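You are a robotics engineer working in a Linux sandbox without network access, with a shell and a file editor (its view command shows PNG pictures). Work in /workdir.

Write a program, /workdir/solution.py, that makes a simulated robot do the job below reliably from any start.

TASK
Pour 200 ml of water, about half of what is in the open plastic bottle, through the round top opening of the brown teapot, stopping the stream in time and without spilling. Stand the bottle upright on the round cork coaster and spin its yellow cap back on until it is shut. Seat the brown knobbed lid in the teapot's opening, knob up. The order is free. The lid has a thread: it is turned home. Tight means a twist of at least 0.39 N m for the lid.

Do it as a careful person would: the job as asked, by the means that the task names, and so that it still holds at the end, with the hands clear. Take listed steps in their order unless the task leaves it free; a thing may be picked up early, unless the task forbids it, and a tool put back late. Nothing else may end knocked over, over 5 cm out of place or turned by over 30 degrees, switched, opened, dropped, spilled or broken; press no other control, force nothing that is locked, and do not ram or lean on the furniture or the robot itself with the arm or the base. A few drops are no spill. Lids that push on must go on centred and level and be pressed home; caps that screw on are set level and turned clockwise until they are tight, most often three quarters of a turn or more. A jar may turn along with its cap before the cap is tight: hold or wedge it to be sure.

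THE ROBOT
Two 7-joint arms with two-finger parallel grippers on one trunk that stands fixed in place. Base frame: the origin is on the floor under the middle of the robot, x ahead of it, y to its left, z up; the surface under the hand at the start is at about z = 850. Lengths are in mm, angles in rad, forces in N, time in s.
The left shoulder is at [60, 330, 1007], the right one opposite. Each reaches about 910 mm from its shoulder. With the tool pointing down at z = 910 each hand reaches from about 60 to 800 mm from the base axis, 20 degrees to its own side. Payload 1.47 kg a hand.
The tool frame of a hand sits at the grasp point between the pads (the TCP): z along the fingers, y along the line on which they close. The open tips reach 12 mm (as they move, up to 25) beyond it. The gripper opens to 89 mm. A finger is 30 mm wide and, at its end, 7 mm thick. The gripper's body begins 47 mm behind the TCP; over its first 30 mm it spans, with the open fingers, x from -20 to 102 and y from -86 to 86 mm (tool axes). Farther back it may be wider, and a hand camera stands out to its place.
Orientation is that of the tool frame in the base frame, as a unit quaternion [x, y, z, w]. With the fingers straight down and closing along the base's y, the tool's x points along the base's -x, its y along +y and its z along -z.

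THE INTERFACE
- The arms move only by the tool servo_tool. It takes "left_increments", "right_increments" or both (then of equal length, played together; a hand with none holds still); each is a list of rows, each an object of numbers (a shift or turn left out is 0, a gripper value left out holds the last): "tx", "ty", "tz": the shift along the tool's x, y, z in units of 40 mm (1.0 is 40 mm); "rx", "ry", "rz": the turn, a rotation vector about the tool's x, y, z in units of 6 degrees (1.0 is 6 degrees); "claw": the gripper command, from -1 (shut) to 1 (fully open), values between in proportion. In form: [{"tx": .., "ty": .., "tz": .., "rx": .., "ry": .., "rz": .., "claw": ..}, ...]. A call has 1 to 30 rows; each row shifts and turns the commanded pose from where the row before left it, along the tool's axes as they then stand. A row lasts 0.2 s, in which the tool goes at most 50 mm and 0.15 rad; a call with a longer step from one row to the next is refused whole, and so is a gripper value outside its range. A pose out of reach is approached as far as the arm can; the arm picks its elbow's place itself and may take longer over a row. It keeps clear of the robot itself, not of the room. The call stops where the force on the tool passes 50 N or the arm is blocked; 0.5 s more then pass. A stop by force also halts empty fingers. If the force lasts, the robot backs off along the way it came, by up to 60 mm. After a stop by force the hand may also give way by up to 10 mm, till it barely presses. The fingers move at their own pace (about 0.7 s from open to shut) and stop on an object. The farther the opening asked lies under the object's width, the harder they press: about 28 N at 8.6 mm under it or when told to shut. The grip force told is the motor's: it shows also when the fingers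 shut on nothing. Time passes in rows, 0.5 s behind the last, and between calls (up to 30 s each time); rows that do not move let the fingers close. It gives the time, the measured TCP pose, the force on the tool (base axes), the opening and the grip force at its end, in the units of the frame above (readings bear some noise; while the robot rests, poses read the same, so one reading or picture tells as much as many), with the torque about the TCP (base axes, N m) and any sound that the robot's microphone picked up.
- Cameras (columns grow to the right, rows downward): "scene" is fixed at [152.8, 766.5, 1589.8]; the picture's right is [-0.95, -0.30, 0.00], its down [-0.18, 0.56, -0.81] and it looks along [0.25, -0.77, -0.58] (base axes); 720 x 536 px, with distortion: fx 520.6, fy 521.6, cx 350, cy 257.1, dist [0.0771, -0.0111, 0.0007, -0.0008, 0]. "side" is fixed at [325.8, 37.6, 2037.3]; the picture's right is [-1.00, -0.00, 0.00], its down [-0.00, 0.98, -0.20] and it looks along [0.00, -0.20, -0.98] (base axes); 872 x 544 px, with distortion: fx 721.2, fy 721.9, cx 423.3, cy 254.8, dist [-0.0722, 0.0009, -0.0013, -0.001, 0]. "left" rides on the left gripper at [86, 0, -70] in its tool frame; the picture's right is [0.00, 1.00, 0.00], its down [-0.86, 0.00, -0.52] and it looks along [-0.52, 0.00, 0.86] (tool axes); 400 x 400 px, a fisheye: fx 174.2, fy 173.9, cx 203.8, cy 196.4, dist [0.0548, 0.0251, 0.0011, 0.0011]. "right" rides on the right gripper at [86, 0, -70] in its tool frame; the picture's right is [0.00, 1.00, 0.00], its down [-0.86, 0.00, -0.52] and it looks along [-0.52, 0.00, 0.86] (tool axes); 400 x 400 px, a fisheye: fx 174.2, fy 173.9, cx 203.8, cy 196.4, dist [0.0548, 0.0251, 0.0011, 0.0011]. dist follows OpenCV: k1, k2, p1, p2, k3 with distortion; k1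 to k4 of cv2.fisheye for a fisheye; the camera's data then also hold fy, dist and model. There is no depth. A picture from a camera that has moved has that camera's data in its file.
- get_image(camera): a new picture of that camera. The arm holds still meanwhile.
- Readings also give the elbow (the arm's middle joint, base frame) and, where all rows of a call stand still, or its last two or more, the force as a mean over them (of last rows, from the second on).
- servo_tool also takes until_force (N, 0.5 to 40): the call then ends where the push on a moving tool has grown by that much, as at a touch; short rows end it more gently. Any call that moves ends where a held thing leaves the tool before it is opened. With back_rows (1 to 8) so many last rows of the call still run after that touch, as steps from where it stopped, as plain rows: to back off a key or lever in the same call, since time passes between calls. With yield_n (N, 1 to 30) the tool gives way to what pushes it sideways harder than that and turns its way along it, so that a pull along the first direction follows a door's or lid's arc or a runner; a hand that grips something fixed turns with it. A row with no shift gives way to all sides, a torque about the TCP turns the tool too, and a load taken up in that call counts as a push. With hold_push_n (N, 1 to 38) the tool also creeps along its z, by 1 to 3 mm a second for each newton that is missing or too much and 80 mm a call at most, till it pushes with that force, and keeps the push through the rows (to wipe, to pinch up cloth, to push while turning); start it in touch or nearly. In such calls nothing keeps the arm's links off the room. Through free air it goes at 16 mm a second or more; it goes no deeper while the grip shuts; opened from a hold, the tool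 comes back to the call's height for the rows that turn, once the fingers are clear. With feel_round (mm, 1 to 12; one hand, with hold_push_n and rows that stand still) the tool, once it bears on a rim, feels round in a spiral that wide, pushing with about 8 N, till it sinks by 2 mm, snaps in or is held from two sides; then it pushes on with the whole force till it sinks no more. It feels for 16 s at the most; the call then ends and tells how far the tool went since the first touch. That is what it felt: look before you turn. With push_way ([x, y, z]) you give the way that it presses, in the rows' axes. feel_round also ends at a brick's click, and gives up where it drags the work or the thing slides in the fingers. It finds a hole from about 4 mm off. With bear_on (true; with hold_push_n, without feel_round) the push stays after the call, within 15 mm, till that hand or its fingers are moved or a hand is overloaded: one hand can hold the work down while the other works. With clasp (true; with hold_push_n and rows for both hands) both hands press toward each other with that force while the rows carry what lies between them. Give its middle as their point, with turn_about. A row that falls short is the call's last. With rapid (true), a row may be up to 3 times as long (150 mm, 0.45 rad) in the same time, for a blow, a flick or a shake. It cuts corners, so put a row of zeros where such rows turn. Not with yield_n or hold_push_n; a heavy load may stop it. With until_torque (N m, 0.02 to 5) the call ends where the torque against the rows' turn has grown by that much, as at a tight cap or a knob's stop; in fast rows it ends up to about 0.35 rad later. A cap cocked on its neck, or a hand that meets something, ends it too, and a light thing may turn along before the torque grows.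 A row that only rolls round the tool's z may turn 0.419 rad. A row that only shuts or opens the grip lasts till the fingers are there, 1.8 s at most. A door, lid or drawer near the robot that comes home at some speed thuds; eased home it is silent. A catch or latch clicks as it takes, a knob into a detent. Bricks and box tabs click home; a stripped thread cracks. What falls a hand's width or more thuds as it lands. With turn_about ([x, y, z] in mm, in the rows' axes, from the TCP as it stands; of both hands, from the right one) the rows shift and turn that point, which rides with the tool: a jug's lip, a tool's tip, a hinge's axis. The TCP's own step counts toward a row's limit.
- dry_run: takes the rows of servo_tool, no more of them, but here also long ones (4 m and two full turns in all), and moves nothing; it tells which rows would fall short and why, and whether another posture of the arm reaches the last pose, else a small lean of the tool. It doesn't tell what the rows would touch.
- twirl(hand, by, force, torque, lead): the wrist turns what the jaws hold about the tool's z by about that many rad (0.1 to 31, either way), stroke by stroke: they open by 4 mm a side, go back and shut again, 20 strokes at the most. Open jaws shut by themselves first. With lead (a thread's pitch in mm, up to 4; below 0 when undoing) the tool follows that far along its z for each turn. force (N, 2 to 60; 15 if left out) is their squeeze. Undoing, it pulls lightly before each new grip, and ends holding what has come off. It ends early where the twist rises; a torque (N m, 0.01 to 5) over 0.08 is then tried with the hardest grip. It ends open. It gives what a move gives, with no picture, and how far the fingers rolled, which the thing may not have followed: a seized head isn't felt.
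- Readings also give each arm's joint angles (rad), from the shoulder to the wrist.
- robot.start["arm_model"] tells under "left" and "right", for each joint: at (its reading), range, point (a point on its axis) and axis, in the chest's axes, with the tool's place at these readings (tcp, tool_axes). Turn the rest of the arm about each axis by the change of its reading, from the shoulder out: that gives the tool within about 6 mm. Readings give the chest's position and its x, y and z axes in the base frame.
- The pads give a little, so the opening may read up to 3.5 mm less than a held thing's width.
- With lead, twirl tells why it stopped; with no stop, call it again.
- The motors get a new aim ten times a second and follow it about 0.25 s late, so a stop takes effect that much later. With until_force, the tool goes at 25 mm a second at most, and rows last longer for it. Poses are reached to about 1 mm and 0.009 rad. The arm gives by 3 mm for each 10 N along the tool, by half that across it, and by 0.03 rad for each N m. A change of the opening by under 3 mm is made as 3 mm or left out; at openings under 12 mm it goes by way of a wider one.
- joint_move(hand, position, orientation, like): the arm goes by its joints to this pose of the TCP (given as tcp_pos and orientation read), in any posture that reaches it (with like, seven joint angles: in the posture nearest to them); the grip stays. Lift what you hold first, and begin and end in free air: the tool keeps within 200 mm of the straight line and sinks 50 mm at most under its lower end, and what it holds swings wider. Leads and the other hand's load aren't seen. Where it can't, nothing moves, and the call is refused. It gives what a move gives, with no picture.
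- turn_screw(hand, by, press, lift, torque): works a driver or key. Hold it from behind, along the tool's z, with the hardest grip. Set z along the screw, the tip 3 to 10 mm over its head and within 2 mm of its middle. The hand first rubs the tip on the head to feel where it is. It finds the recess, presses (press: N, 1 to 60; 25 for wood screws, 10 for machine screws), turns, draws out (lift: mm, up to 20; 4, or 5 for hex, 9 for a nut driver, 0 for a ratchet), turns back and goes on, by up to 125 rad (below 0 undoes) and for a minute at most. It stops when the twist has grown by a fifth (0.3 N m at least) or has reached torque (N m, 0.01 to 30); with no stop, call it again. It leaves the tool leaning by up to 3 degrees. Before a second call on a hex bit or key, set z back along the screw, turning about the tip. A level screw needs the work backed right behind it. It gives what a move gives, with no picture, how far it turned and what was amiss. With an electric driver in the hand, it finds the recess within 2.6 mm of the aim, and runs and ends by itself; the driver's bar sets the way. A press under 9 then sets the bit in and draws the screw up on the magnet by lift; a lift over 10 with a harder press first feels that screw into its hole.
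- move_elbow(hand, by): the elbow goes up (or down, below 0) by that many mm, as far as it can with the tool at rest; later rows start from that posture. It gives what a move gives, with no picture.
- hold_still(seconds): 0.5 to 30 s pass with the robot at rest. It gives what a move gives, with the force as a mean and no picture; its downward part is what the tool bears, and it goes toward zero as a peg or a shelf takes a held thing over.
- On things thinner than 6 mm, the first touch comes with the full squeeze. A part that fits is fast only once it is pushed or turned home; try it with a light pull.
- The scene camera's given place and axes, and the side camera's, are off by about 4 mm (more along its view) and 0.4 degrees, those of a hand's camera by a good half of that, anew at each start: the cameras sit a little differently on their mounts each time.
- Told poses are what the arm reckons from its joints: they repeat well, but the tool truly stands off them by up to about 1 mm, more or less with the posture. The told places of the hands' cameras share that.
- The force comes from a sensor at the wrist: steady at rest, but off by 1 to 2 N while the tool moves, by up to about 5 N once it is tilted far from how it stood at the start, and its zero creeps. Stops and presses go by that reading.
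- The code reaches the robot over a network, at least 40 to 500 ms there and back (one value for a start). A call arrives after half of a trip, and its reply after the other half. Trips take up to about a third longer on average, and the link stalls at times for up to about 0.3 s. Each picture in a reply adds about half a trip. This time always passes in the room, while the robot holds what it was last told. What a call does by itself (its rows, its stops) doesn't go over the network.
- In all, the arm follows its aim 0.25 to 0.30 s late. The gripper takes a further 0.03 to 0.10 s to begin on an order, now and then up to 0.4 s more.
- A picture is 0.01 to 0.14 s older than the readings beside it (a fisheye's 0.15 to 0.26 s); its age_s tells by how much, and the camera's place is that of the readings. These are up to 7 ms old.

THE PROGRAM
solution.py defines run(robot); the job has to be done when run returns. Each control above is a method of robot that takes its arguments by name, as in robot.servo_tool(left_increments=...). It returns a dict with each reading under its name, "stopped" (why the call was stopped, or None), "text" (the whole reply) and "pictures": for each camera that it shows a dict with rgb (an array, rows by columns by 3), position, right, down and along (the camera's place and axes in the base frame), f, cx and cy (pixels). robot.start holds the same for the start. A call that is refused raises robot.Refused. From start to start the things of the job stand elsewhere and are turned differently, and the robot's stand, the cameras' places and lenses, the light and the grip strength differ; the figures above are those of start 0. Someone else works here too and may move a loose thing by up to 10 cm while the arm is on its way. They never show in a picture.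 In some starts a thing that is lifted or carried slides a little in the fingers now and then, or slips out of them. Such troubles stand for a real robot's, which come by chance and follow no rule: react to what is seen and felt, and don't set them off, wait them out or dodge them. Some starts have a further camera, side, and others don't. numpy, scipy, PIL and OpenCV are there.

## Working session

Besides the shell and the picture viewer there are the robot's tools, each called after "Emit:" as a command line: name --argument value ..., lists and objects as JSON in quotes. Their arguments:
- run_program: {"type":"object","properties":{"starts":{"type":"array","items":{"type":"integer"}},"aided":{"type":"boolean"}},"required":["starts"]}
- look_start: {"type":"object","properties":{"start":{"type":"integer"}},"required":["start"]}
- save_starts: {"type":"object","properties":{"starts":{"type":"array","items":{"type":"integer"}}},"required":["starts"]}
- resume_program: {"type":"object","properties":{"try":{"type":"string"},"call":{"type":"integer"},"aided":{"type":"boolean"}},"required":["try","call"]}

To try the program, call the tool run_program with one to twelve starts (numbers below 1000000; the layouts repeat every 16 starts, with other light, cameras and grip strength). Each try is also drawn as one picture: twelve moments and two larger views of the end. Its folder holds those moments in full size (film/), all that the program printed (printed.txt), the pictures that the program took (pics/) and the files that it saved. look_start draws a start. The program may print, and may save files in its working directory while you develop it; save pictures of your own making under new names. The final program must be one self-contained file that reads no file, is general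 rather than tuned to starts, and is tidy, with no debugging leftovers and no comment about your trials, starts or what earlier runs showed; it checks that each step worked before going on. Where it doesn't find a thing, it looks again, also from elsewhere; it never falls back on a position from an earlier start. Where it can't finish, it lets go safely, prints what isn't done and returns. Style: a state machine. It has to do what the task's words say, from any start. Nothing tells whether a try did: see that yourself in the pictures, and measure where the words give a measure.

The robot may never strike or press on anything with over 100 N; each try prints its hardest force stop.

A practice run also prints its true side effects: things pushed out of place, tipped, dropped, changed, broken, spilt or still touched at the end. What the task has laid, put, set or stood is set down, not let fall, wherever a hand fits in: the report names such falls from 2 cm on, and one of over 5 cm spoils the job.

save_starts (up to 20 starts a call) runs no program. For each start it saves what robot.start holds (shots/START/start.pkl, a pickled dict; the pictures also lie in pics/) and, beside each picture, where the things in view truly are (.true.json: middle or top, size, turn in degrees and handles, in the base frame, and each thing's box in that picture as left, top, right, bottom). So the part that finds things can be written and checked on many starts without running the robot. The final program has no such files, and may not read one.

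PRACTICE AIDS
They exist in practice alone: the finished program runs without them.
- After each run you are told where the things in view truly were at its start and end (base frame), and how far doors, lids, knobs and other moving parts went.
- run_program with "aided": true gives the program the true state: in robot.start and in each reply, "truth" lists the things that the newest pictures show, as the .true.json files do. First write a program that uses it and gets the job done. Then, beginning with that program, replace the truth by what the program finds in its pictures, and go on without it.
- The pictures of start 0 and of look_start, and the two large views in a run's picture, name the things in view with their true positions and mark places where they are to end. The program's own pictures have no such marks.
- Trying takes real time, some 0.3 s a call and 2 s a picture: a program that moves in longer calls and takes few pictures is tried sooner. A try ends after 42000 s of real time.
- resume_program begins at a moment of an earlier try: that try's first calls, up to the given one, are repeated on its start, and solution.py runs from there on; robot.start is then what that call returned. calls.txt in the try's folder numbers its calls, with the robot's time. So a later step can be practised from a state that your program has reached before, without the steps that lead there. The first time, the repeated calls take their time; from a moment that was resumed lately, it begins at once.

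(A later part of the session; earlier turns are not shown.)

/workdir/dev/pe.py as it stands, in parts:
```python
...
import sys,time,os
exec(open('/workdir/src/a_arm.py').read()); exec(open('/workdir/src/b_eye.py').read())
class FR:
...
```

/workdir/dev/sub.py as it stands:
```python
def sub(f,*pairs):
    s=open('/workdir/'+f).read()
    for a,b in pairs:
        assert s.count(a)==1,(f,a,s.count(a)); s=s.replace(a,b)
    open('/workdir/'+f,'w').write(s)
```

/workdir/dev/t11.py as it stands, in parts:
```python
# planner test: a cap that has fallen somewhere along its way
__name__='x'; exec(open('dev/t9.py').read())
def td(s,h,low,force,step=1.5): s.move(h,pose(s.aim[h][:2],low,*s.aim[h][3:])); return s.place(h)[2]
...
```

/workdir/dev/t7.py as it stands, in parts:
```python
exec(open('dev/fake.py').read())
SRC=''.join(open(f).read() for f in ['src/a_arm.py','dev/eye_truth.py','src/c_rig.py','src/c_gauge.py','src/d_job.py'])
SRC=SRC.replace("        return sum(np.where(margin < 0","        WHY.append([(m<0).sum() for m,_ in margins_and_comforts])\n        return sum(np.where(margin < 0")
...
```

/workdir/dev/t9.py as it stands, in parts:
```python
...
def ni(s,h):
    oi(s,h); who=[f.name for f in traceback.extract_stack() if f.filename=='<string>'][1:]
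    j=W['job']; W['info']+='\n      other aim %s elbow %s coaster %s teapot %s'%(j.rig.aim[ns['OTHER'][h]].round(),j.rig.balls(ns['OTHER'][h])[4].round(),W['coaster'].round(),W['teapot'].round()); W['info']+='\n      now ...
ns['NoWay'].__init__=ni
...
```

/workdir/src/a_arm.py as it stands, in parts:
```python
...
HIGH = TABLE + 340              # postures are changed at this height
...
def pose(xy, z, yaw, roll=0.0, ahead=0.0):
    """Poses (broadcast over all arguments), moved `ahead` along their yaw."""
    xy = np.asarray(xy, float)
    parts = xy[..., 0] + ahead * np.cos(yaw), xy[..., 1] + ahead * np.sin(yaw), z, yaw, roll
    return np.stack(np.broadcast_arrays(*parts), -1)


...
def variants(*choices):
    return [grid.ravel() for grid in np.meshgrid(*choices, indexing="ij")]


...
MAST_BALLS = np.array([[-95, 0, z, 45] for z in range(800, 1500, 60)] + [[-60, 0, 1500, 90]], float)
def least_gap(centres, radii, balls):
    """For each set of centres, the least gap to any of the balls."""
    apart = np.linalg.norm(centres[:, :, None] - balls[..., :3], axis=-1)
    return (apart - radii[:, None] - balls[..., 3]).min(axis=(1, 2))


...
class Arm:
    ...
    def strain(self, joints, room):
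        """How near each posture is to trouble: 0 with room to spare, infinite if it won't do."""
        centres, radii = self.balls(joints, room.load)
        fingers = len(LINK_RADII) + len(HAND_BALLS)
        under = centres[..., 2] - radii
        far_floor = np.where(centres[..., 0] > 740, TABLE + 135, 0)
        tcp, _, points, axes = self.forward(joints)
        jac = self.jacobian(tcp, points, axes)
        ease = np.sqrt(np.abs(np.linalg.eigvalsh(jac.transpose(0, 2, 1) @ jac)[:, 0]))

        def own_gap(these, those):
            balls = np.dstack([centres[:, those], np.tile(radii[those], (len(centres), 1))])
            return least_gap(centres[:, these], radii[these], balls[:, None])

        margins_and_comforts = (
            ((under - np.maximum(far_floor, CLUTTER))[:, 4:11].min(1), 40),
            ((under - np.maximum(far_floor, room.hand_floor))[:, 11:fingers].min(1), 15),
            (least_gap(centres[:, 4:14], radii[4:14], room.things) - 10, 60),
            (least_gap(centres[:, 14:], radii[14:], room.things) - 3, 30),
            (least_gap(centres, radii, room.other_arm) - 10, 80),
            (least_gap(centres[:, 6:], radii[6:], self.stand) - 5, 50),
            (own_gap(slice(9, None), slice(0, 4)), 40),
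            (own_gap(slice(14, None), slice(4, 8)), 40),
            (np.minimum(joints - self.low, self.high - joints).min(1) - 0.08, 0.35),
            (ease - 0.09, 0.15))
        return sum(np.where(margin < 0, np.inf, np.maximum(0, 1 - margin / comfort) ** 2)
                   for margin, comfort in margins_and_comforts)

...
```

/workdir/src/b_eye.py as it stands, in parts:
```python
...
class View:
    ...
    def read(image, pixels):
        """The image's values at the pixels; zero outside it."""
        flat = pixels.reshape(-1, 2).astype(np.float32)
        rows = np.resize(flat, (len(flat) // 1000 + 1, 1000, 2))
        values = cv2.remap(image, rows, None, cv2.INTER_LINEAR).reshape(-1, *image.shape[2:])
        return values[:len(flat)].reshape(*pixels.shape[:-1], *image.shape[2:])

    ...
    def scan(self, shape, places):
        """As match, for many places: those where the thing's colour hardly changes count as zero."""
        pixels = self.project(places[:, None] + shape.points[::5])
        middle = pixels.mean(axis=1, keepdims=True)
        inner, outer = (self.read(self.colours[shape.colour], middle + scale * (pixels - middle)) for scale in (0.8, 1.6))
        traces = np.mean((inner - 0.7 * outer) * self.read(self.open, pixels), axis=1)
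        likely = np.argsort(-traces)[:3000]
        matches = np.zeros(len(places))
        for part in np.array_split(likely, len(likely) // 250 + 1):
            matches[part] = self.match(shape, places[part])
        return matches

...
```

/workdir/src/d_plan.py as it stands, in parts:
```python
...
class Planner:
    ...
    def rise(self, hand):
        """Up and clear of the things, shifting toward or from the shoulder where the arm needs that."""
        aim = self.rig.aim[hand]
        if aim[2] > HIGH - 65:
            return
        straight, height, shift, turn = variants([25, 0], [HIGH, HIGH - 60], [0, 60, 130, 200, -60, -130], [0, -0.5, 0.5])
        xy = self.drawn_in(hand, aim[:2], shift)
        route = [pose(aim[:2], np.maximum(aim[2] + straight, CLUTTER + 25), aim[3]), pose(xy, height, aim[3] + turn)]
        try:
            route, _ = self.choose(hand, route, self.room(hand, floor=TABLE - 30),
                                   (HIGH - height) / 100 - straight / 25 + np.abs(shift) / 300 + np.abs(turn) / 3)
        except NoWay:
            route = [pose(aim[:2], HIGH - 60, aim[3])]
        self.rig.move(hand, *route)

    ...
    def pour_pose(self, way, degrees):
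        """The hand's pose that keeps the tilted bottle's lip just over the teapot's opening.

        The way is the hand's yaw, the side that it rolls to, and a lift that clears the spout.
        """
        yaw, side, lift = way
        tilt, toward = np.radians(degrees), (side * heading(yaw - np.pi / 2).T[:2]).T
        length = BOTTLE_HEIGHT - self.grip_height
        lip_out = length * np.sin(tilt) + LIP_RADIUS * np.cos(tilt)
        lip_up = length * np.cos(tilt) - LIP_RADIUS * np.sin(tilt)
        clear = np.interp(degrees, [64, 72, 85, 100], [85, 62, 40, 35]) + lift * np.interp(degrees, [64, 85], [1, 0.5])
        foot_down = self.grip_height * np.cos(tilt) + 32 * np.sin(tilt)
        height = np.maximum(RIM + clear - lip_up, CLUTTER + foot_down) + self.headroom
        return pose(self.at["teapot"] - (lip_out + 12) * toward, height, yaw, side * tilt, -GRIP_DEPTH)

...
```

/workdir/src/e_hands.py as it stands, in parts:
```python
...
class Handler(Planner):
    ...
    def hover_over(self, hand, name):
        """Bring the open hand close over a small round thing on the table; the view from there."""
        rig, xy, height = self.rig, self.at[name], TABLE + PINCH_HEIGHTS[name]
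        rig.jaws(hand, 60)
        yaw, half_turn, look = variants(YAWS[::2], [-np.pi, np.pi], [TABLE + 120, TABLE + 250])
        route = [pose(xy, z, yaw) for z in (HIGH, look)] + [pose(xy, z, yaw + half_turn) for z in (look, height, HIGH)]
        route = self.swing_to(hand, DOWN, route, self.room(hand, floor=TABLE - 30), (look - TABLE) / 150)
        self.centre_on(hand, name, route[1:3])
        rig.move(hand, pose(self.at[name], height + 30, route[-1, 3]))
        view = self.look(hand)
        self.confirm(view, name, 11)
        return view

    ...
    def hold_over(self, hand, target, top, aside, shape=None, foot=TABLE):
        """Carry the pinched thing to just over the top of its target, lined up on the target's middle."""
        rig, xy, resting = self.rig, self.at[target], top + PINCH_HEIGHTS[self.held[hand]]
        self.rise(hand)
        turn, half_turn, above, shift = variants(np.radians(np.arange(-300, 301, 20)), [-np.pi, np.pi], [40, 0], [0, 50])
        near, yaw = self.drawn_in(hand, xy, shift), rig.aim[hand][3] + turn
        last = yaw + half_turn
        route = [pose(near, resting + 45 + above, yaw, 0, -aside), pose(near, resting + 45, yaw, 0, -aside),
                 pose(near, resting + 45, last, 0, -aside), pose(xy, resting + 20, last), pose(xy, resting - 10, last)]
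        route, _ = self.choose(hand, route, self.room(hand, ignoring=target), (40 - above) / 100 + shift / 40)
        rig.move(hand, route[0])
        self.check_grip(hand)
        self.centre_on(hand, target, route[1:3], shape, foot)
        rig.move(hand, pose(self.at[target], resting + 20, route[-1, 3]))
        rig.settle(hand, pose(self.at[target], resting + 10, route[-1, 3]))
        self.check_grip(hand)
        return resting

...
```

```bash
cd /workdir && cp -r src src_v3c && python3 - <<'E'
exec(open('dev/sub.py').read())
sub('src/a_arm.py',('''            (least_gap(centres[:, 6:], radii[6:], self.stand) - 5, 50),
''','''            (least_gap(centres[:, 6:], radii[6:], self.stand) - 5, 50),
            (least_gap(centres[:, 2:6], radii[2:6], MAST_BALLS) + 20, 40),
'''))
sub('src/b_eye.py',('''        middle = pixels.mean(axis=1, keepdims=True)
        inner, outer = (self.read(self.colours[shape.colour], middle + scale * (pixels - middle)) for scale in (0.8, 1.6))
''','''        middle, colour = pixels.mean(axis=1, keepdims=True), self.colours[shape.colour]
        inner, outer = (self.read(colour, middle + scale * (pixels - middle)) for scale in (0.8, 1.6))
'''))
sub('src/d_plan.py',('''        straight, height, shift, turn = variants([25, 0], [HIGH, HIGH - 60], [0, 60, 130, 200, -60, -130], [0, -0.5, 0.5])
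''','''        straight, height, shift, turn = variants([25, 0], [HIGH, HIGH - 60],
                                                 [0, 60, 130, 200, -60, -130], [0, -0.5, 0.5])
'''),('''        clear = np.interp(degrees, [64, 72, 85, 100], [85, 62, 40, 35]) + lift * np.interp(degrees, [64, 85], [1, 0.5])
''','''        clear = np.interp(degrees, [64, 72, 85, 100], [85, 62, 40, 35])
        clear = clear + lift * np.interp(degrees, [64, 85], [1, 0.5])
'''))
sub('src/e_hands.py',('''        route = [pose(xy, z, yaw) for z in (HIGH, look)] + [pose(xy, z, yaw + half_turn) for z in (look, height, HIGH)]
''','''        route = [pose(xy, z, yaw) for z in (HIGH, look)]
        route += [pose(xy, z, yaw + half_turn) for z in (look, height, HIGH)]
'''),('''        turn, half_turn, above, shift = variants(np.radians(np.arange(-300, 301, 20)), [-np.pi, np.pi], [40, 0], [0, 50])
''','''        turn, half_turn, above, shift = variants(np.radians(np.arange(-300, 301, 20)), [-np.pi, np.pi],
                                                 [40, 0], [0, 50])
'''),('''        route = [pose(near, resting + 45 + above, yaw, 0, -aside), pose(near, resting + 45, yaw, 0, -aside),
                 pose(near, resting + 45, last, 0, -aside), pose(xy, resting + 20, last), pose(xy, resting - 10, last)]
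''','''        route = [pose(near, resting + 45 + above, yaw, 0, -aside),
                 pose(near, resting + 45, yaw, 0, -aside), pose(near, resting + 45, last, 0, -aside),
                 pose(xy, resting + 20, last), pose(xy, resting - 10, last)]
'''))
sub('dev/t9.py',('other stand own1','other stand mast own1'))
E
cat src/*.py > solution.py && python3 -c "import runpy; print(runpy.run_path('solution.py')['run'])" && wc -l solution.py && grep -n "open(\|pickle\|truth\|import " solution.py
export OMP_NUM_THREADS=1; timeout 400 python3 dev/t9.py "[(s,k) for s in range(100,116) for k in range(3)]" > v/o1; grep -c "^ok" v/o1; grep -v "^ok.*  | $" v/o1 | cut -c1-220
```

```text
<function run at 0x7f68d97c4540>
1399 solution.py
8:from functools import partial
10:import cv2
11:import numpy as np
12:from scipy.spatial.transform import Rotation
48
```

Emit:
run_program --starts '[232,233,234]'

```text
start 232: the program ran to its end; ended at 375 s after 233 calls; force stops 0; side effects: none; picture: runs/029_start232/film.png
truly, at the start (base frame, mm): water bottle middle [235.0, -123.0, 956.0], turned 170.0 degrees; teapot middle [651.0, -317.0, 909.0], turned 140.0 degrees; coaster middle [392.0, 100.0, 853.0], turned -145.0 degrees; teapot lid middle [433.0, -55.0, 870.0], turned -179.0 degrees; lid middle [330.0, -100.0, 856.0], turned -90.0 degrees; rubber stamp middle [530.0, 50.0, 889.0], turned -80.0 degrees; front blue clip middle [276.0, -543.0, 905.0], turned to 160.0 degrees (shut 0.0, open 160.0); stapled receipt bundle middle [391.0, -480.0, 865.0], turned -95.0 degrees
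truly, at the end (base frame, mm): water bottle middle [393.0, 103.0, 962.0], turned 150.0 degrees; teapot middle [651.0, -317.0, 909.0], turned 140.0 degrees; coaster middle [392.0, 100.0, 853.0], turned -145.0 degrees; teapot lid middle [650.0, -313.0, 979.0], turned -82.0 degrees; lid middle [393.0, 103.0, 1066.0], turned -98.0 degrees; rubber stamp middle [530.0, 50.0, 889.0], turned -80.0 degrees; binder clip middle [650.0, 20.0, 858.0], turned -60.0 degrees; ink pad middle [580.0, 200.0, 858.0], turned -90.0 degrees; voucher card middle [668.0, -100.0, 850.0], turned -87.0 degrees
truly, parts that move: front blue clip turns from 0 (shut) to 160 (open) degrees: 160 at the start, 160 to 160 on the way, 160 at the end; back blue clip turns from 0 (shut) to 160 (open) degrees: 160 at the start, 160 to 160 on the way, 160 at the end; printer feed button slides from 0 (shut) to 3 (open) mm: -0 at the start, -0 to -0 on the way, -0 at the end
poured about 200 ml

start 233: the program ran to its end; ended at 455 s after 287 calls; force stops 0; side effects: none; picture: runs/029_start233/film.png
truly, at the start (base frame, mm): water bottle middle [336.0, 24.0, 956.0], turned 116.0 degrees; teapot middle [493.0, -181.0, 909.0], turned -94.0 degrees; coaster middle [315.0, 209.0, 853.0], turned -65.0 degrees; teapot lid middle [195.0, -245.0, 870.0], turned -83.0 degrees; lid middle [280.0, -50.0, 856.0], turned -90.0 degrees; rubber stamp middle [480.0, 100.0, 889.0], turned -80.0 degrees
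truly, at the end (base frame, mm): water bottle middle [307.0, 204.0, 962.0], turned 119.0 degrees; teapot middle [492.0, -181.0, 909.0], turned -94.0 degrees; coaster middle [315.0, 206.0, 853.0], turned -63.0 degrees; teapot lid middle [492.0, -186.0, 979.0], turned 40.0 degrees; lid middle [307.0, 204.0, 1066.0], turned -119.0 degrees; rubber stamp middle [480.0, 100.0, 889.0], turned -80.0 degrees; ink pad middle [530.0, 250.0, 858.0], turned -90.0 degrees
truly, parts that move: back blue clip turns from 0 (shut) to 160 (open) degrees: 160 at the start, 160 to 160 on the way, 160 at the end; front blue clip turns from 0 (shut) to 160 (open) degrees: 160 at the start, 160 to 160 on the way, 160 at the end; printer feed button slides from 0 (shut) to 3 (open) mm: -0 at the start, -0 to -0 on the way, -0 at the end
set_cap: the cap does not find the neck
poured about 201 ml

start 234: the program ran to its end; ended at 430 s after 219 calls; force stops 0; side effects: none; picture: runs/029_start234/film.png
truly, at the start (base frame, mm): water bottle middle [199.0, 225.0, 956.0], turned 166.0 degrees; teapot middle [539.0, -192.0, 909.0], turned 178.0 degrees; coaster middle [341.0, 153.0, 853.0], turned 49.0 degrees; teapot lid middle [339.0, -184.0, 870.0], turned 29.0 degrees; rubber stamp middle [480.0, 100.0, 889.0], turned -80.0 degrees; ink pad middle [530.0, 250.0, 858.0], turned -90.0 degrees; lid middle [280.0, -50.0, 856.0], turned -90.0 degrees; binder clip middle [600.0, 70.0, 858.0], turned -60.0 degrees
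truly, at the end (base frame, mm): water bottle middle [342.0, 155.0, 962.0], turned 74.0 degrees; teapot middle [538.0, -192.0, 909.0], turned 178.0 degrees; coaster middle [342.0, 154.0, 853.0], turned 49.0 degrees; teapot lid middle [535.0, -189.0, 979.0], turned -89.0 degrees; lid middle [342.0, 155.0, 1066.0], turned -152.0 degrees; rubber stamp middle [480.0, 100.0, 889.0], turned -80.0 degrees; ink pad middle [530.0, 250.0, 858.0], turned -90.0 degrees; binder clip middle [600.0, 70.0, 858.0], turned -60.0 degrees
truly, parts that move: back blue clip turns from 0 (shut) to 160 (open) degrees: 160 at the start, 160 to 160 on the way, 160 at the end; printer feed button slides from 0 (shut) to 3 (open) mm: -0 at the start, -0 to -0 on the way, -0 at the end; front blue clip turns from 0 (shut) to 160 (open) degrees: 160 at the start, 160 to 160 on the way, 160 at the end; left bar cupboard door turns from 0 (shut) to 108 (open) degrees: 0 at the start, 0 to 0 on the way, 0 at the end
poured about 206 ml
```

View /workdir/runs/029_start233/film.png

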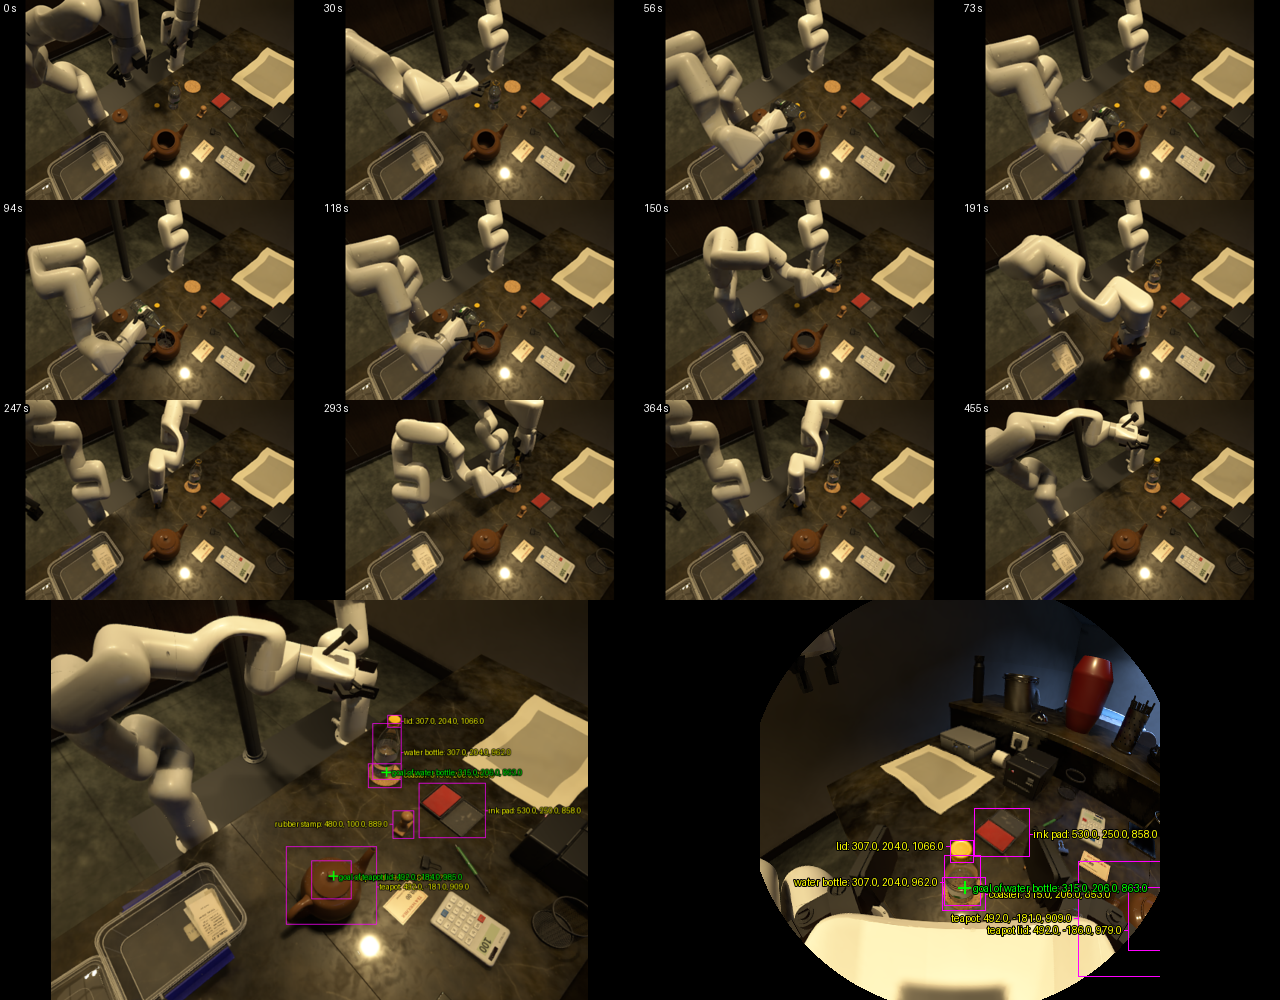

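```bash
cd /workdir && cmp solution.py runs/029_start233/solution.py && echo same && sed -n '196,222p;268,287p' runs/029_start233/calls.txt | cut -c1-170; ls runs/029_start233/pics | grep png | tail -24 | tr '\n' ' '
```

```text
same
196 280.1 s servo_tool
197 281.3 s servo_tool
198 281.4 s get_image
199 287.7 s servo_tool
200 287.8 s get_image
201 288.8 s servo_tool
202 289.9 s servo_tool
203 292.5 s servo_tool
204 309.8 s servo_tool
205 310.8 s servo_tool
206 312.2 s servo_tool
207 315.2 s servo_tool
208 315.3 s get_image
209 316.4 s servo_tool
210 317.9 s servo_tool
211 319.7 s servo_tool
212 320.8 s servo_tool
213 322.8 s servo_tool
214 326.4 s joint_move
215 330.8 s servo_tool
216 333.4 s servo_tool
217 336.9 s servo_tool
218 338.1 s servo_tool
219 339.7 s servo_tool
220 341.0 s servo_tool
221 343.2 s servo_tool
222 343.3 s get_image
268 413.7 s servo_tool
269 414.7 s servo_tool
270 415.6 s servo_tool
271 416.6 s servo_tool
272 417.6 s servo_tool
273 418.4 s servo_tool
274 419.3 s servo_tool
275 420.1 s servo_tool
276 438.1 s twirl
277 439.1 s servo_tool
278 440.8 s servo_tool
279 442.0 s servo_tool
280 443.2 s servo_tool
281 448.5 s joint_move
282 449.7 s servo_tool
283 451.6 s servo_tool
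284 451.6 s get_image
285 451.8 s get_image
286 453.0 s servo_tool
287 455.0 s servo_tool
217_right.png 219_right.png 221_right.png 223_right.png 225_right.png 231_left.png 233_left.png 243_right.png 258_left.png 259_right.png 262_left.png 266_left.png 268_left.png 270_left.png 275_left.png 283_right.png 285_right.png 288_right.png 290_right.png 292_right.png 297_left.png 299_left.png 325_right.png 326_right.png 
```

Emit:
run_program --starts '[235,236,237,238,239,240,241,242,243]'

```text
start 235: the program ran to its end; ended at 375 s after 220 calls; force stops 0; side effects: none; picture: runs/030_start235/film.png
truly, at the start (base frame, mm): water bottle middle [290.0, 105.0, 956.0], turned 55.0 degrees; teapot middle [425.0, -155.0, 909.0], turned 99.0 degrees; coaster middle [199.0, 230.0, 853.0], turned -27.0 degrees; teapot lid middle [213.0, -156.0, 870.0], turned 40.0 degrees; rubber stamp middle [480.0, 150.0, 889.0], turned -80.0 degrees; lid middle [280.0, 0.0, 856.0], turned -90.0 degrees
truly, at the end (base frame, mm): water bottle middle [199.0, 227.0, 962.0], turned 90.0 degrees; teapot middle [424.0, -155.0, 909.0], turned 99.0 degrees; coaster middle [199.0, 230.0, 853.0], turned -27.0 degrees; teapot lid middle [426.0, -150.0, 979.0], turned -179.0 degrees; lid middle [199.0, 227.0, 1066.0], turned 122.0 degrees; rubber stamp middle [480.0, 150.0, 889.0], turned -80.0 degrees
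truly, parts that move: back blue clip turns from 0 (shut) to 160 (open) degrees: 160 at the start, 160 to 160 on the way, 160 at the end; front blue clip turns from 0 (shut) to 160 (open) degrees: 160 at the start, 160 to 160 on the way, 160 at the end
poured about 201 ml

start 236: the program ran to its end; ended at 367 s after 239 calls; force stops 1, the hardest at 50 N; side effects: none; picture: runs/030_start236/film.png
truly, at the start (base frame, mm): water bottle middle [496.0, -10.0, 956.0], turned -6.0 degrees; teapot middle [661.0, -180.0, 909.0], turned 2.0 degrees; coaster middle [381.0, 287.0, 853.0], turned 174.0 degrees; teapot lid middle [259.0, -188.0, 870.0], turned -79.0 degrees; lid middle [330.0, -50.0, 856.0], turned -90.0 degrees; stapled receipt bundle middle [391.0, -430.0, 865.0], turned -95.0 degrees; front blue clip middle [276.0, -493.0, 905.0], turned to 160.0 degrees (shut 0.0, open 160.0)
truly, at the end (base frame, mm): water bottle middle [389.0, 294.0, 962.0], turned 30.0 degrees; teapot middle [662.0, -180.0, 909.0], turned 1.0 degrees; coaster middle [381.0, 287.0, 853.0], turned 174.0 degrees; teapot lid middle [666.0, -181.0, 979.0], turned -135.0 degrees; lid middle [389.0, 294.0, 1066.0], turned -172.0 degrees; rubber stamp middle [530.0, 100.0, 889.0], turned -80.0 degrees; ink pad middle [580.0, 250.0, 858.0], turned -90.0 degrees; printer feed button middle [757.0, 270.0, 937.0], slid to -0.0 (shut 0.0, open 3.0); binder clip middle [650.0, 70.0, 858.0], turned -60.0 degrees
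truly, parts that move: front blue clip turns from 0 (shut) to 160 (open) degrees: 160 at the start, 160 to 160 on the way, 160 at the end; back blue clip turns from 0 (shut) to 160 (open) degrees: 160 at the start, 160 to 160 on the way, 160 at the end; printer feed button slides from 0 (shut) to 3 (open) mm: -0 at the start, -0 to -0 on the way, -0 at the end
take_lid: the lid is not where it was
poured about 204 ml

start 237: the program ran to its end; ended at 393 s after 244 calls; force stops 0; side effects: none; picture: runs/030_start237/film.png
truly, at the start (base frame, mm): water bottle middle [376.0, -83.0, 956.0], turned -166.0 degrees; teapot middle [593.0, -244.0, 909.0], turned -162.0 degrees; coaster middle [348.0, 208.0, 853.0], turned 111.0 degrees; teapot lid middle [233.0, -197.0, 870.0], turned 173.0 degrees; front blue clip middle [226.0, -493.0, 905.0], turned to 160.0 degrees (shut 0.0, open 160.0); stapled receipt bundle middle [341.0, -430.0, 865.0], turned -95.0 degrees; clear plastic box middle [338.0, -497.0, 891.0], turned -92.0 degrees; rubber stamp middle [480.0, 100.0, 889.0], turned -80.0 degrees; lid middle [280.0, -50.0, 856.0], turned -90.0 degrees; back blue clip middle [450.0, -501.0, 905.0], turned to 160.0 degrees (shut 0.0, open 160.0)
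truly, at the end (base frame, mm): water bottle middle [343.0, 207.0, 962.0], turned -166.0 degrees; teapot middle [593.0, -244.0, 909.0], turned -164.0 degrees; coaster middle [348.0, 208.0, 853.0], turned 111.0 degrees; teapot lid middle [588.0, -243.0, 979.0], turned 112.0 degrees; lid middle [343.0, 207.0, 1066.0], turned -104.0 degrees; rubber stamp middle [480.0, 100.0, 889.0], turned -80.0 degrees; ink pad middle [530.0, 250.0, 858.0], turned -90.0 degrees; binder clip middle [600.0, 70.0, 858.0], turned -60.0 degrees; printer feed button middle [707.0, 270.0, 937.0], slid to -0.0 (shut 0.0, open 3.0); pen middle [670.0, 140.0, 855.0], turned -20.0 degrees
truly, parts that move: front blue clip turns from 0 (shut) to 160 (open) degrees: 160 at the start, 160 to 160 on the way, 160 at the end; back blue clip turns from 0 (shut) to 160 (open) degrees: 160 at the start, 160 to 160 on the way, 160 at the end; printer feed button slides from 0 (shut) to 3 (open) mm: -0 at the start, -0 to -0 on the way, -0 at the end
take_lid: the lid is not where it was
poured about 198 ml

start 238: the program ran to its end; ended at 373 s after 227 calls; force stops 0; side effects: none; picture: runs/030_start238/film.png
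truly, at the start (base frame, mm): water bottle middle [291.0, 78.0, 956.0], turned 11.0 degrees; teapot middle [417.0, -186.0, 909.0], turned 97.0 degrees; coaster middle [254.0, 392.0, 853.0], turned 20.0 degrees; teapot lid middle [272.0, -257.0, 870.0], turned 96.0 degrees; rubber stamp middle [480.0, 100.0, 889.0], turned -80.0 degrees; ink pad middle [530.0, 250.0, 858.0], turned -90.0 degrees; lid middle [280.0, -50.0, 856.0], turned -90.0 degrees; binder clip middle [600.0, 70.0, 858.0], turned -60.0 degrees; stapled receipt bundle middle [341.0, -430.0, 865.0], turned -95.0 degrees
truly, at the end (base frame, mm): water bottle middle [255.0, 390.0, 962.0], turned -31.0 degrees; teapot middle [418.0, -185.0, 909.0], turned 97.0 degrees; coaster middle [254.0, 392.0, 853.0], turned 20.0 degrees; teapot lid middle [416.0, -183.0, 979.0], turned -114.0 degrees; lid middle [255.0, 390.0, 1066.0], turned -75.0 degrees; ink pad middle [530.0, 250.0, 858.0], turned -90.0 degrees; rubber stamp middle [480.0, 100.0, 889.0], turned -80.0 degrees
truly, parts that move: back blue clip turns from 0 (shut) to 160 (open) degrees: 160 at the start, 160 to 160 on the way, 160 at the end; front blue clip turns from 0 (shut) to 160 (open) degrees: 160 at the start, 160 to 160 on the way, 160 at the end; printer feed button slides from 0 (shut) to 3 (open) mm: -0 at the start, -0 to -0 on the way, -0 at the end
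poured about 201 ml

start 239: the program ran to its end; ended at 512 s after 277 calls; force stops 0; side effects: none; picture: runs/030_start239/film.png
truly, at the start (base frame, mm): water bottle middle [378.0, -2.0, 956.0], turned -94.0 degrees; teapot middle [624.0, -252.0, 909.0], turned 23.0 degrees; coaster middle [253.0, 302.0, 853.0], turned 139.0 degrees; teapot lid middle [285.0, -251.0, 870.0], turned -6.0 degrees; rubber stamp middle [480.0, 100.0, 889.0], turned -80.0 degrees; lid middle [280.0, -50.0, 856.0], turned -90.0 degrees; ink pad middle [530.0, 250.0, 858.0], turned -90.0 degrees; binder clip middle [600.0, 70.0, 858.0], turned -60.0 degrees
truly, at the end (base frame, mm): water bottle middle [255.0, 298.0, 962.0], turned -81.0 degrees; teapot middle [624.0, -251.0, 909.0], turned 23.0 degrees; coaster middle [253.0, 302.0, 853.0], turned 139.0 degrees; teapot lid middle [625.0, -249.0, 979.0], turned -111.0 degrees; lid middle [255.0, 298.0, 1066.0], turned 132.0 degrees; rubber stamp middle [480.0, 100.0, 889.0], turned -80.0 degrees; ink pad middle [530.0, 250.0, 858.0], turned -90.0 degrees
truly, parts that move: back blue clip turns from 0 (shut) to 160 (open) degrees: 160 at the start, 160 to 160 on the way, 160 at the end; front blue clip turns from 0 (shut) to 160 (open) degrees: 160 at the start, 160 to 160 on the way, 160 at the end; printer feed button slides from 0 (shut) to 3 (open) mm: -0 at the start, -0 to -0 on the way, -0 at the end; left bar cupboard door turns from 0 (shut) to 108 (open) degrees: 0 at the start, 0 to 0 on the way, 0 at the end
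seat_lid: stopped in row 8 (right hand): the held thing left the tool; the commanded pose is now the measured one
check_cap: the bottle is not in the middle of the coaster
poured about 200 ml

start 240: the program ran to its end; ended at 346 s after 231 calls; force stops 0; side effects: none; picture: runs/030_start240/film.png
truly, at the start (base frame, mm): water bottle middle [279.0, -22.0, 956.0], turned -131.0 degrees; teapot middle [620.0, -264.0, 909.0], turned 5.0 degrees; coaster middle [376.0, 262.0, 853.0], turned -24.0 degrees; teapot lid middle [418.0, -127.0, 870.0], turned 160.0 degrees; lid middle [330.0, -100.0, 856.0], turned -90.0 degrees; rubber stamp middle [530.0, 50.0, 889.0], turned -80.0 degrees; ink pad middle [580.0, 200.0, 858.0], turned -90.0 degrees; stapled receipt bundle middle [391.0, -480.0, 865.0], turned -95.0 degrees; front blue clip middle [276.0, -543.0, 905.0], turned to 160.0 degrees (shut 0.0, open 160.0)
truly, at the end (base frame, mm): water bottle middle [378.0, 263.0, 962.0], turned -136.0 degrees; teapot middle [621.0, -265.0, 909.0], turned 4.0 degrees; coaster middle [376.0, 262.0, 853.0], turned -24.0 degrees; teapot lid middle [623.0, -265.0, 979.0], turned -55.0 degrees; lid middle [378.0, 263.0, 1066.0], turned -158.0 degrees; ink pad middle [580.0, 200.0, 858.0], turned -90.0 degrees; rubber stamp middle [530.0, 50.0, 889.0], turned -80.0 degrees; printer feed button middle [757.0, 220.0, 937.0], slid to -0.0 (shut 0.0, open 3.0); binder clip middle [650.0, 20.0, 858.0], turned -60.0 degrees
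truly, parts that move: front blue clip turns from 0 (shut) to 160 (open) degrees: 160 at the start, 160 to 160 on the way, 160 at the end; back blue clip turns from 0 (shut) to 160 (open) degrees: 160 at the start, 160 to 160 on the way, 160 at the end; printer feed button slides from 0 (shut) to 3 (open) mm: -0 at the start, -0 to -0 on the way, -0 at the end
poured about 199 ml

start 241: the program ran to its end; ended at 375 s after 218 calls; force stops 0; side effects: none; picture: runs/030_start241/film.png
truly, at the start (base frame, mm): water bottle middle [479.0, -7.0, 956.0], turned 112.0 degrees; teapot middle [516.0, -204.0, 909.0], turned -176.0 degrees; coaster middle [236.0, 340.0, 853.0], turned -137.0 degrees; teapot lid middle [254.0, -292.0, 870.0], turned 2.0 degrees; rubber stamp middle [480.0, 100.0, 889.0], turned -80.0 degrees; lid middle [280.0, -50.0, 856.0], turned -90.0 degrees; binder clip middle [600.0, 70.0, 858.0], turned -60.0 degrees; ink pad middle [530.0, 250.0, 858.0], turned -90.0 degrees; voucher card middle [618.0, -50.0, 850.0], turned -87.0 degrees
truly, at the end (base frame, mm): water bottle middle [236.0, 341.0, 962.0], turned -152.0 degrees; teapot middle [515.0, -203.0, 909.0], turned -176.0 degrees; coaster middle [236.0, 340.0, 853.0], turned -137.0 degrees; teapot lid middle [512.0, -204.0, 979.0], turned 84.0 degrees; lid middle [236.0, 341.0, 1066.0], turned 82.0 degrees; ink pad middle [530.0, 250.0, 858.0], turned -90.0 degrees; rubber stamp middle [480.0, 100.0, 889.0], turned -80.0 degrees
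truly, parts that move: back blue clip turns from 0 (shut) to 160 (open) degrees: 160 at the start, 160 to 160 on the way, 160 at the end; printer feed button slides from 0 (shut) to 3 (open) mm: -0 at the start, -0 to -0 on the way, -0 at the end; front blue clip turns from 0 (shut) to 160 (open) degrees: 160 at the start, 160 to 160 on the way, 160 at the end
poured about 196 ml

start 242: the program ran to its end; ended at 382 s after 213 calls; force stops 0; side effects: none; picture: runs/030_start242/film.png
truly, at the start (base frame, mm): water bottle middle [256.0, 122.0, 956.0], turned -62.0 degrees; teapot middle [421.0, -190.0, 909.0], turned 13.0 degrees; coaster middle [346.0, 436.0, 853.0], turned 30.0 degrees; teapot lid middle [201.0, -32.0, 870.0], turned 174.0 degrees; lid middle [280.0, 0.0, 856.0], turned -90.0 degrees; rubber stamp middle [480.0, 150.0, 889.0], turned -80.0 degrees
truly, at the end (base frame, mm): water bottle middle [346.0, 437.0, 962.0], turned -120.0 degrees; teapot middle [422.0, -190.0, 909.0], turned 13.0 degrees; coaster middle [346.0, 436.0, 853.0], turned 30.0 degrees; teapot lid middle [425.0, -189.0, 979.0], turned -49.0 degrees; lid middle [346.0, 437.0, 1066.0], turned -116.0 degrees; ink pad middle [530.0, 300.0, 858.0], turned -90.0 degrees; rubber stamp middle [480.0, 150.0, 889.0], turned -80.0 degrees; printer feed button middle [707.0, 320.0, 937.0], slid to -0.0 (shut 0.0, open 3.0)
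truly, parts that move: back blue clip turns from 0 (shut) to 160 (open) degrees: 160 at the start, 160 to 160 on the way, 160 at the end; front blue clip turns from 0 (shut) to 160 (open) degrees: 160 at the start, 160 to 160 on the way, 160 at the end; printer feed button slides from 0 (shut) to 3 (open) mm: -0 at the start, -0 to -0 on the way, -0 at the end
poured about 201 ml

start 243: the program ran to its end; ended at 341 s after 187 calls; force stops 0; side effects: water bottle/cap on the floor; picture: runs/030_start243/film.png
truly, at the start (base frame, mm): water bottle middle [360.0, 66.0, 956.0], turned 87.0 degrees; teapot middle [536.0, -224.0, 909.0], turned -84.0 degrees; coaster middle [320.0, 372.0, 853.0], turned 7.0 degrees; teapot lid middle [281.0, -252.0, 870.0], turned 148.0 degrees; rubber stamp middle [530.0, 50.0, 889.0], turned -80.0 degrees; ink pad middle [580.0, 200.0, 858.0], turned -90.0 degrees
truly, at the end (base frame, mm): water bottle middle [319.0, 376.0, 962.0], turned 78.0 degrees; teapot middle [536.0, -222.0, 909.0], turned -86.0 degrees; coaster middle [320.0, 372.0, 853.0], turned 7.0 degrees; teapot lid middle [535.0, -223.0, 979.0], turned -62.0 degrees; front blue clip middle [276.0, -543.0, 905.0], turned to 160.0 degrees (shut 0.0, open 160.0); clear plastic box middle [388.0, -547.0, 891.0], turned -92.0 degrees
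truly, parts that move: back blue clip turns from 0 (shut) to 160 (open) degrees: 160 at the start, 160 to 160 on the way, 160 at the end; front blue clip turns from 0 (shut) to 160 (open) degrees: 160 at the start, 160 to 160 on the way, 160 at the end; printer feed button slides from 0 (shut) to 3 (open) mm: -0 at the start, -0 to -0 on the way, -0 at the end
steady_bottle: stopped in row 8 (left hand): the held thing left the tool; the commanded pose is now the measured one
survey: the cap is not to be found
poured about 196 ml
NOT DONE: the cap screwed onto the bottle
```

```bash
cd /workdir && cmp solution.py runs/030_start243/solution.py && echo same; grep -n -B6 -A8 twirl runs/030_start236/calls.txt | cut -c1-200 | head -40; echo; grep -h -B1 twirl runs/030_start23[578]/calls.txt | tr '\n' ';'; echo; grep -v "servo_tool$\|get_image$\|hold_still$\|joint_move$\|twirl$" runs/030_start236/calls.txt | head; ls runs/030_start236 runs/030_start236/film
```

```text
same
165-165 221.1 s servo_tool
166-166 221.1 s get_image
167-167 224.6 s servo_tool
168-168 225.6 s servo_tool
169-169 228.0 s servo_tool
170-170 229.0 s servo_tool
171:171 248.9 s twirl
172-172 249.7 s servo_tool
173-173 251.9 s servo_tool
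174-174 252.9 s servo_tool
175-175 254.2 s servo_tool
176-176 255.8 s servo_tool
177-177 257.0 s servo_tool
178-178 259.0 s servo_tool
179-179 261.1 s joint_move
--
222-222 329.4 s servo_tool
223-223 330.4 s servo_tool
224-224 331.2 s servo_tool
225-225 332.2 s servo_tool
226-226 333.2 s servo_tool
227-227 334.1 s servo_tool
228:228 351.6 s twirl
229-229 352.6 s servo_tool
230-230 354.2 s servo_tool
231-231 355.3 s servo_tool
232-232 356.5 s servo_tool
233-233 360.7 s joint_move
234-234 361.9 s servo_tool
235-235 363.7 s servo_tool
236-236 363.8 s get_image

155 220.8 s servo_tool;156 240.5 s twirl;--;208 331.4 s servo_tool;209 358.2 s twirl;--;174 242.8 s servo_tool;175 270.5 s twirl;--;232 359.5 s servo_tool;233 377.2 s twirl;--;160 217.4 s servo_tool;161 245.2 s twirl;--;215 339.8 s servo_tool;216 357.4 s twirl;
runs/030_start236:
calls.txt
film
film.png
pics
printed.txt
solution.py

runs/030_start236/film:
00_0s.png
01_21s.png
02_48s.png
03_66s.png
04_82s.png
05_104s.png
06_123s.png
07_154s.png
08_182s.png
09_220s.png
10_297s.png
11_367s.png
```

View /workdir/runs/030_start236/film.png

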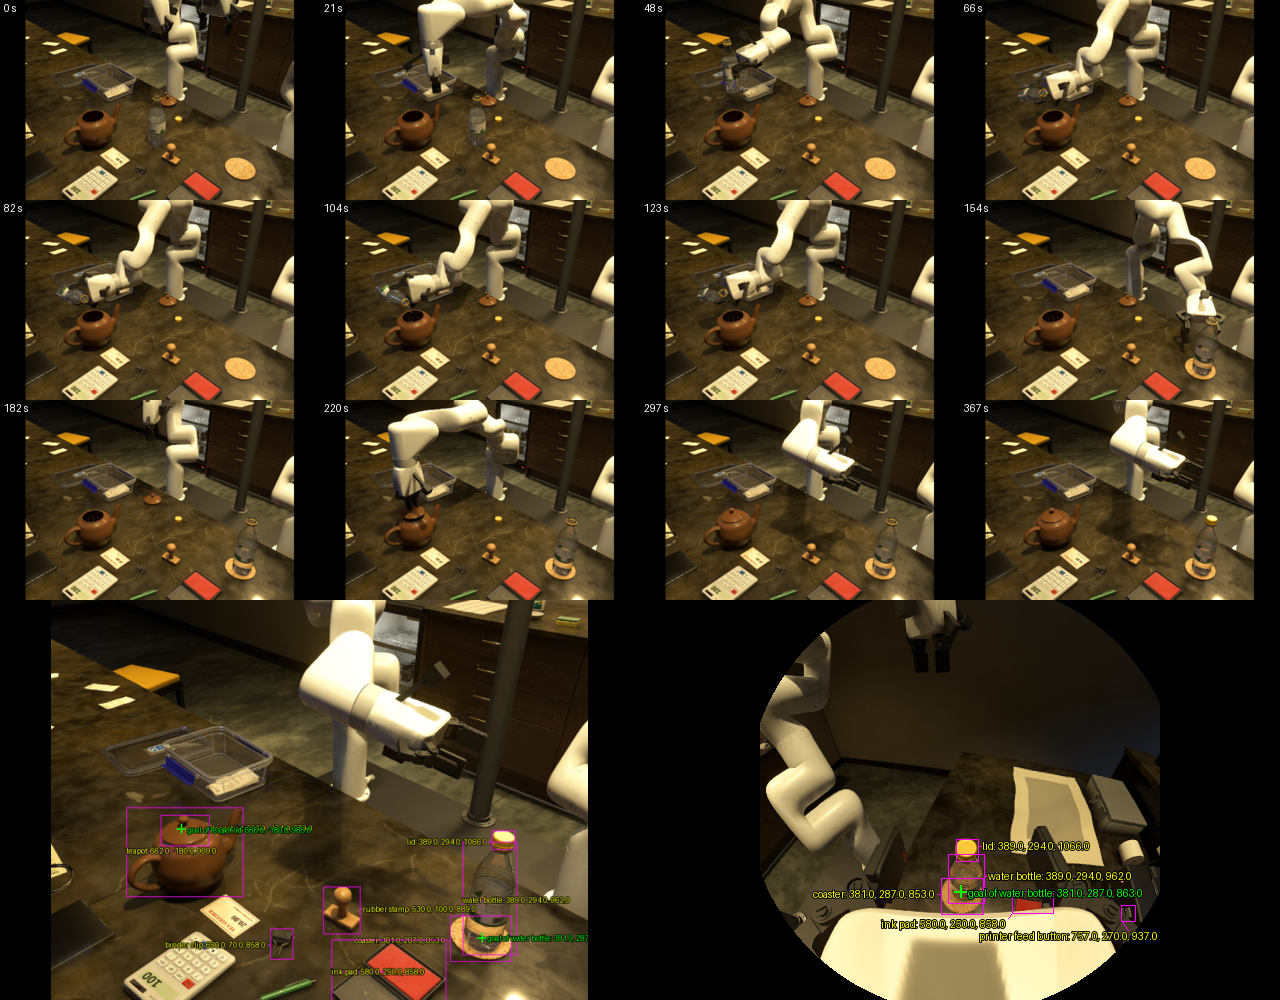

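View /workdir/runs/030_start243/film.png

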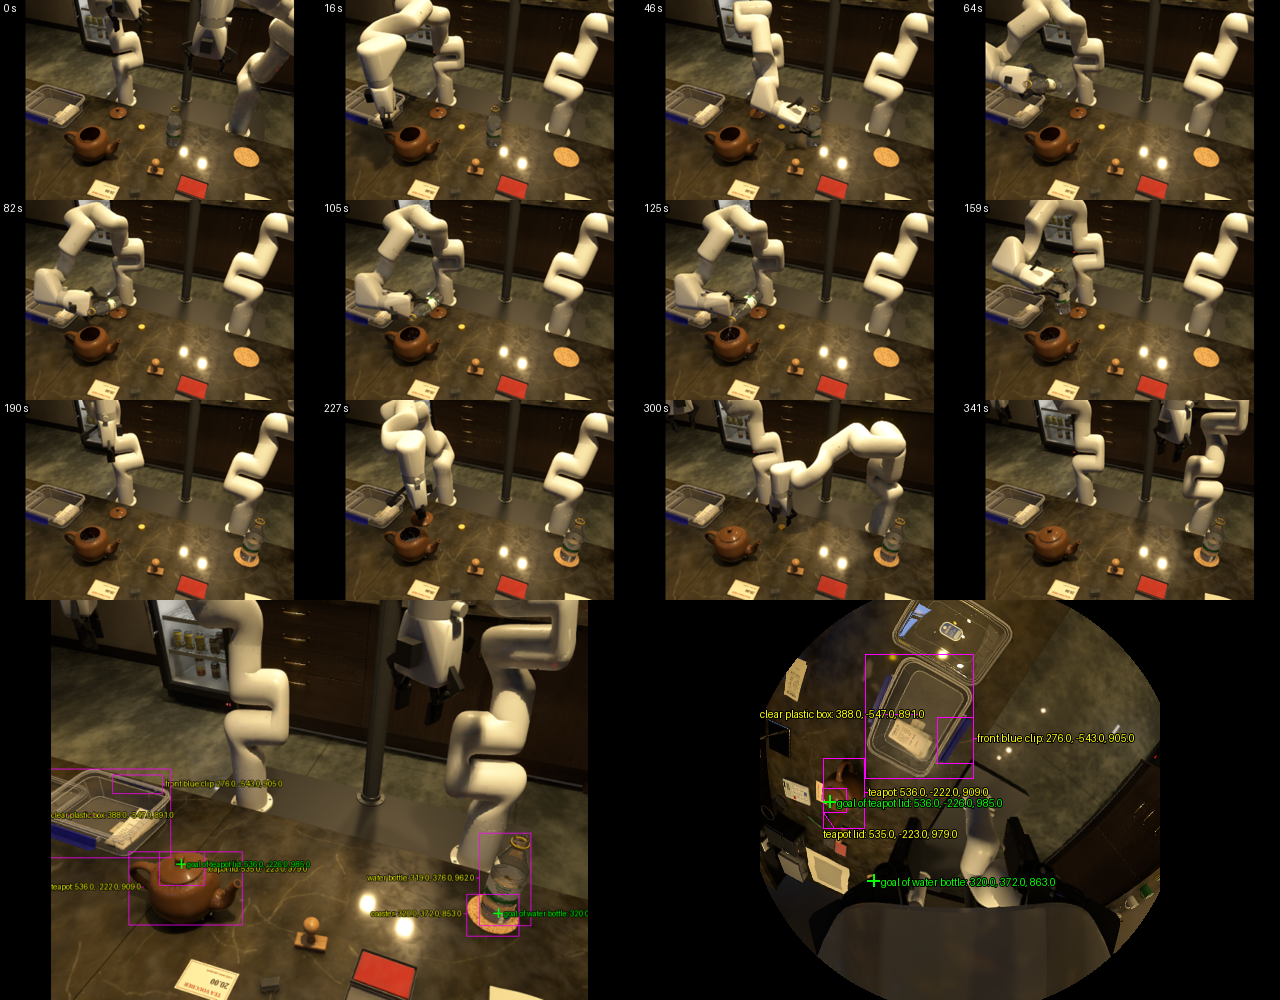

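```bash
cd /workdir && cat src/*.py | cmp - solution.py && echo "identical to src" && python -m py_compile solution.py && echo compiles && wc -l solution.py && echo "--- file access / truth / debug leftovers:" && grep -nE "open\(|pickle|np\.load|np\.save|imwrite|imread|truth|\.json|start [0-9]+|TODO|debug" solution.py; echo "--- imports:"; grep -nE "^(import|from) " solution.py; echo "--- torque use:"; grep -nE "0\.39|TIGHT|until_torque|twirl" solution.py; ls
```

```text
identical to src
compiles
1399 solution.py
--- file access / truth / debug leftovers:
--- imports:
8:from functools import partial
10:import cv2
11:import numpy as np
12:from scipy.spatial.transform import Rotation
--- torque use:
1138:TWIST = 0.5                     # N m, safely over the 0.39 that counts as tight
1299:        self.rig.work("right", "twirl", hand="right", by=7, force=12, torque=TWIST)
1358:            reply = self.rig.work("left", "twirl", hand="left", by=15, force=20, torque=TWIST, lead=THREAD_PITCH)
1363:            self.rig.work("left", "twirl", hand="left", by=-10, force=20, torque=2 * TWIST, lead=-THREAD_PITCH)
__pycache__
dev
pics
runs
shots
solution.py
src
src_v3a
src_v3b
src_v3c
start0
survey.py
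v
```

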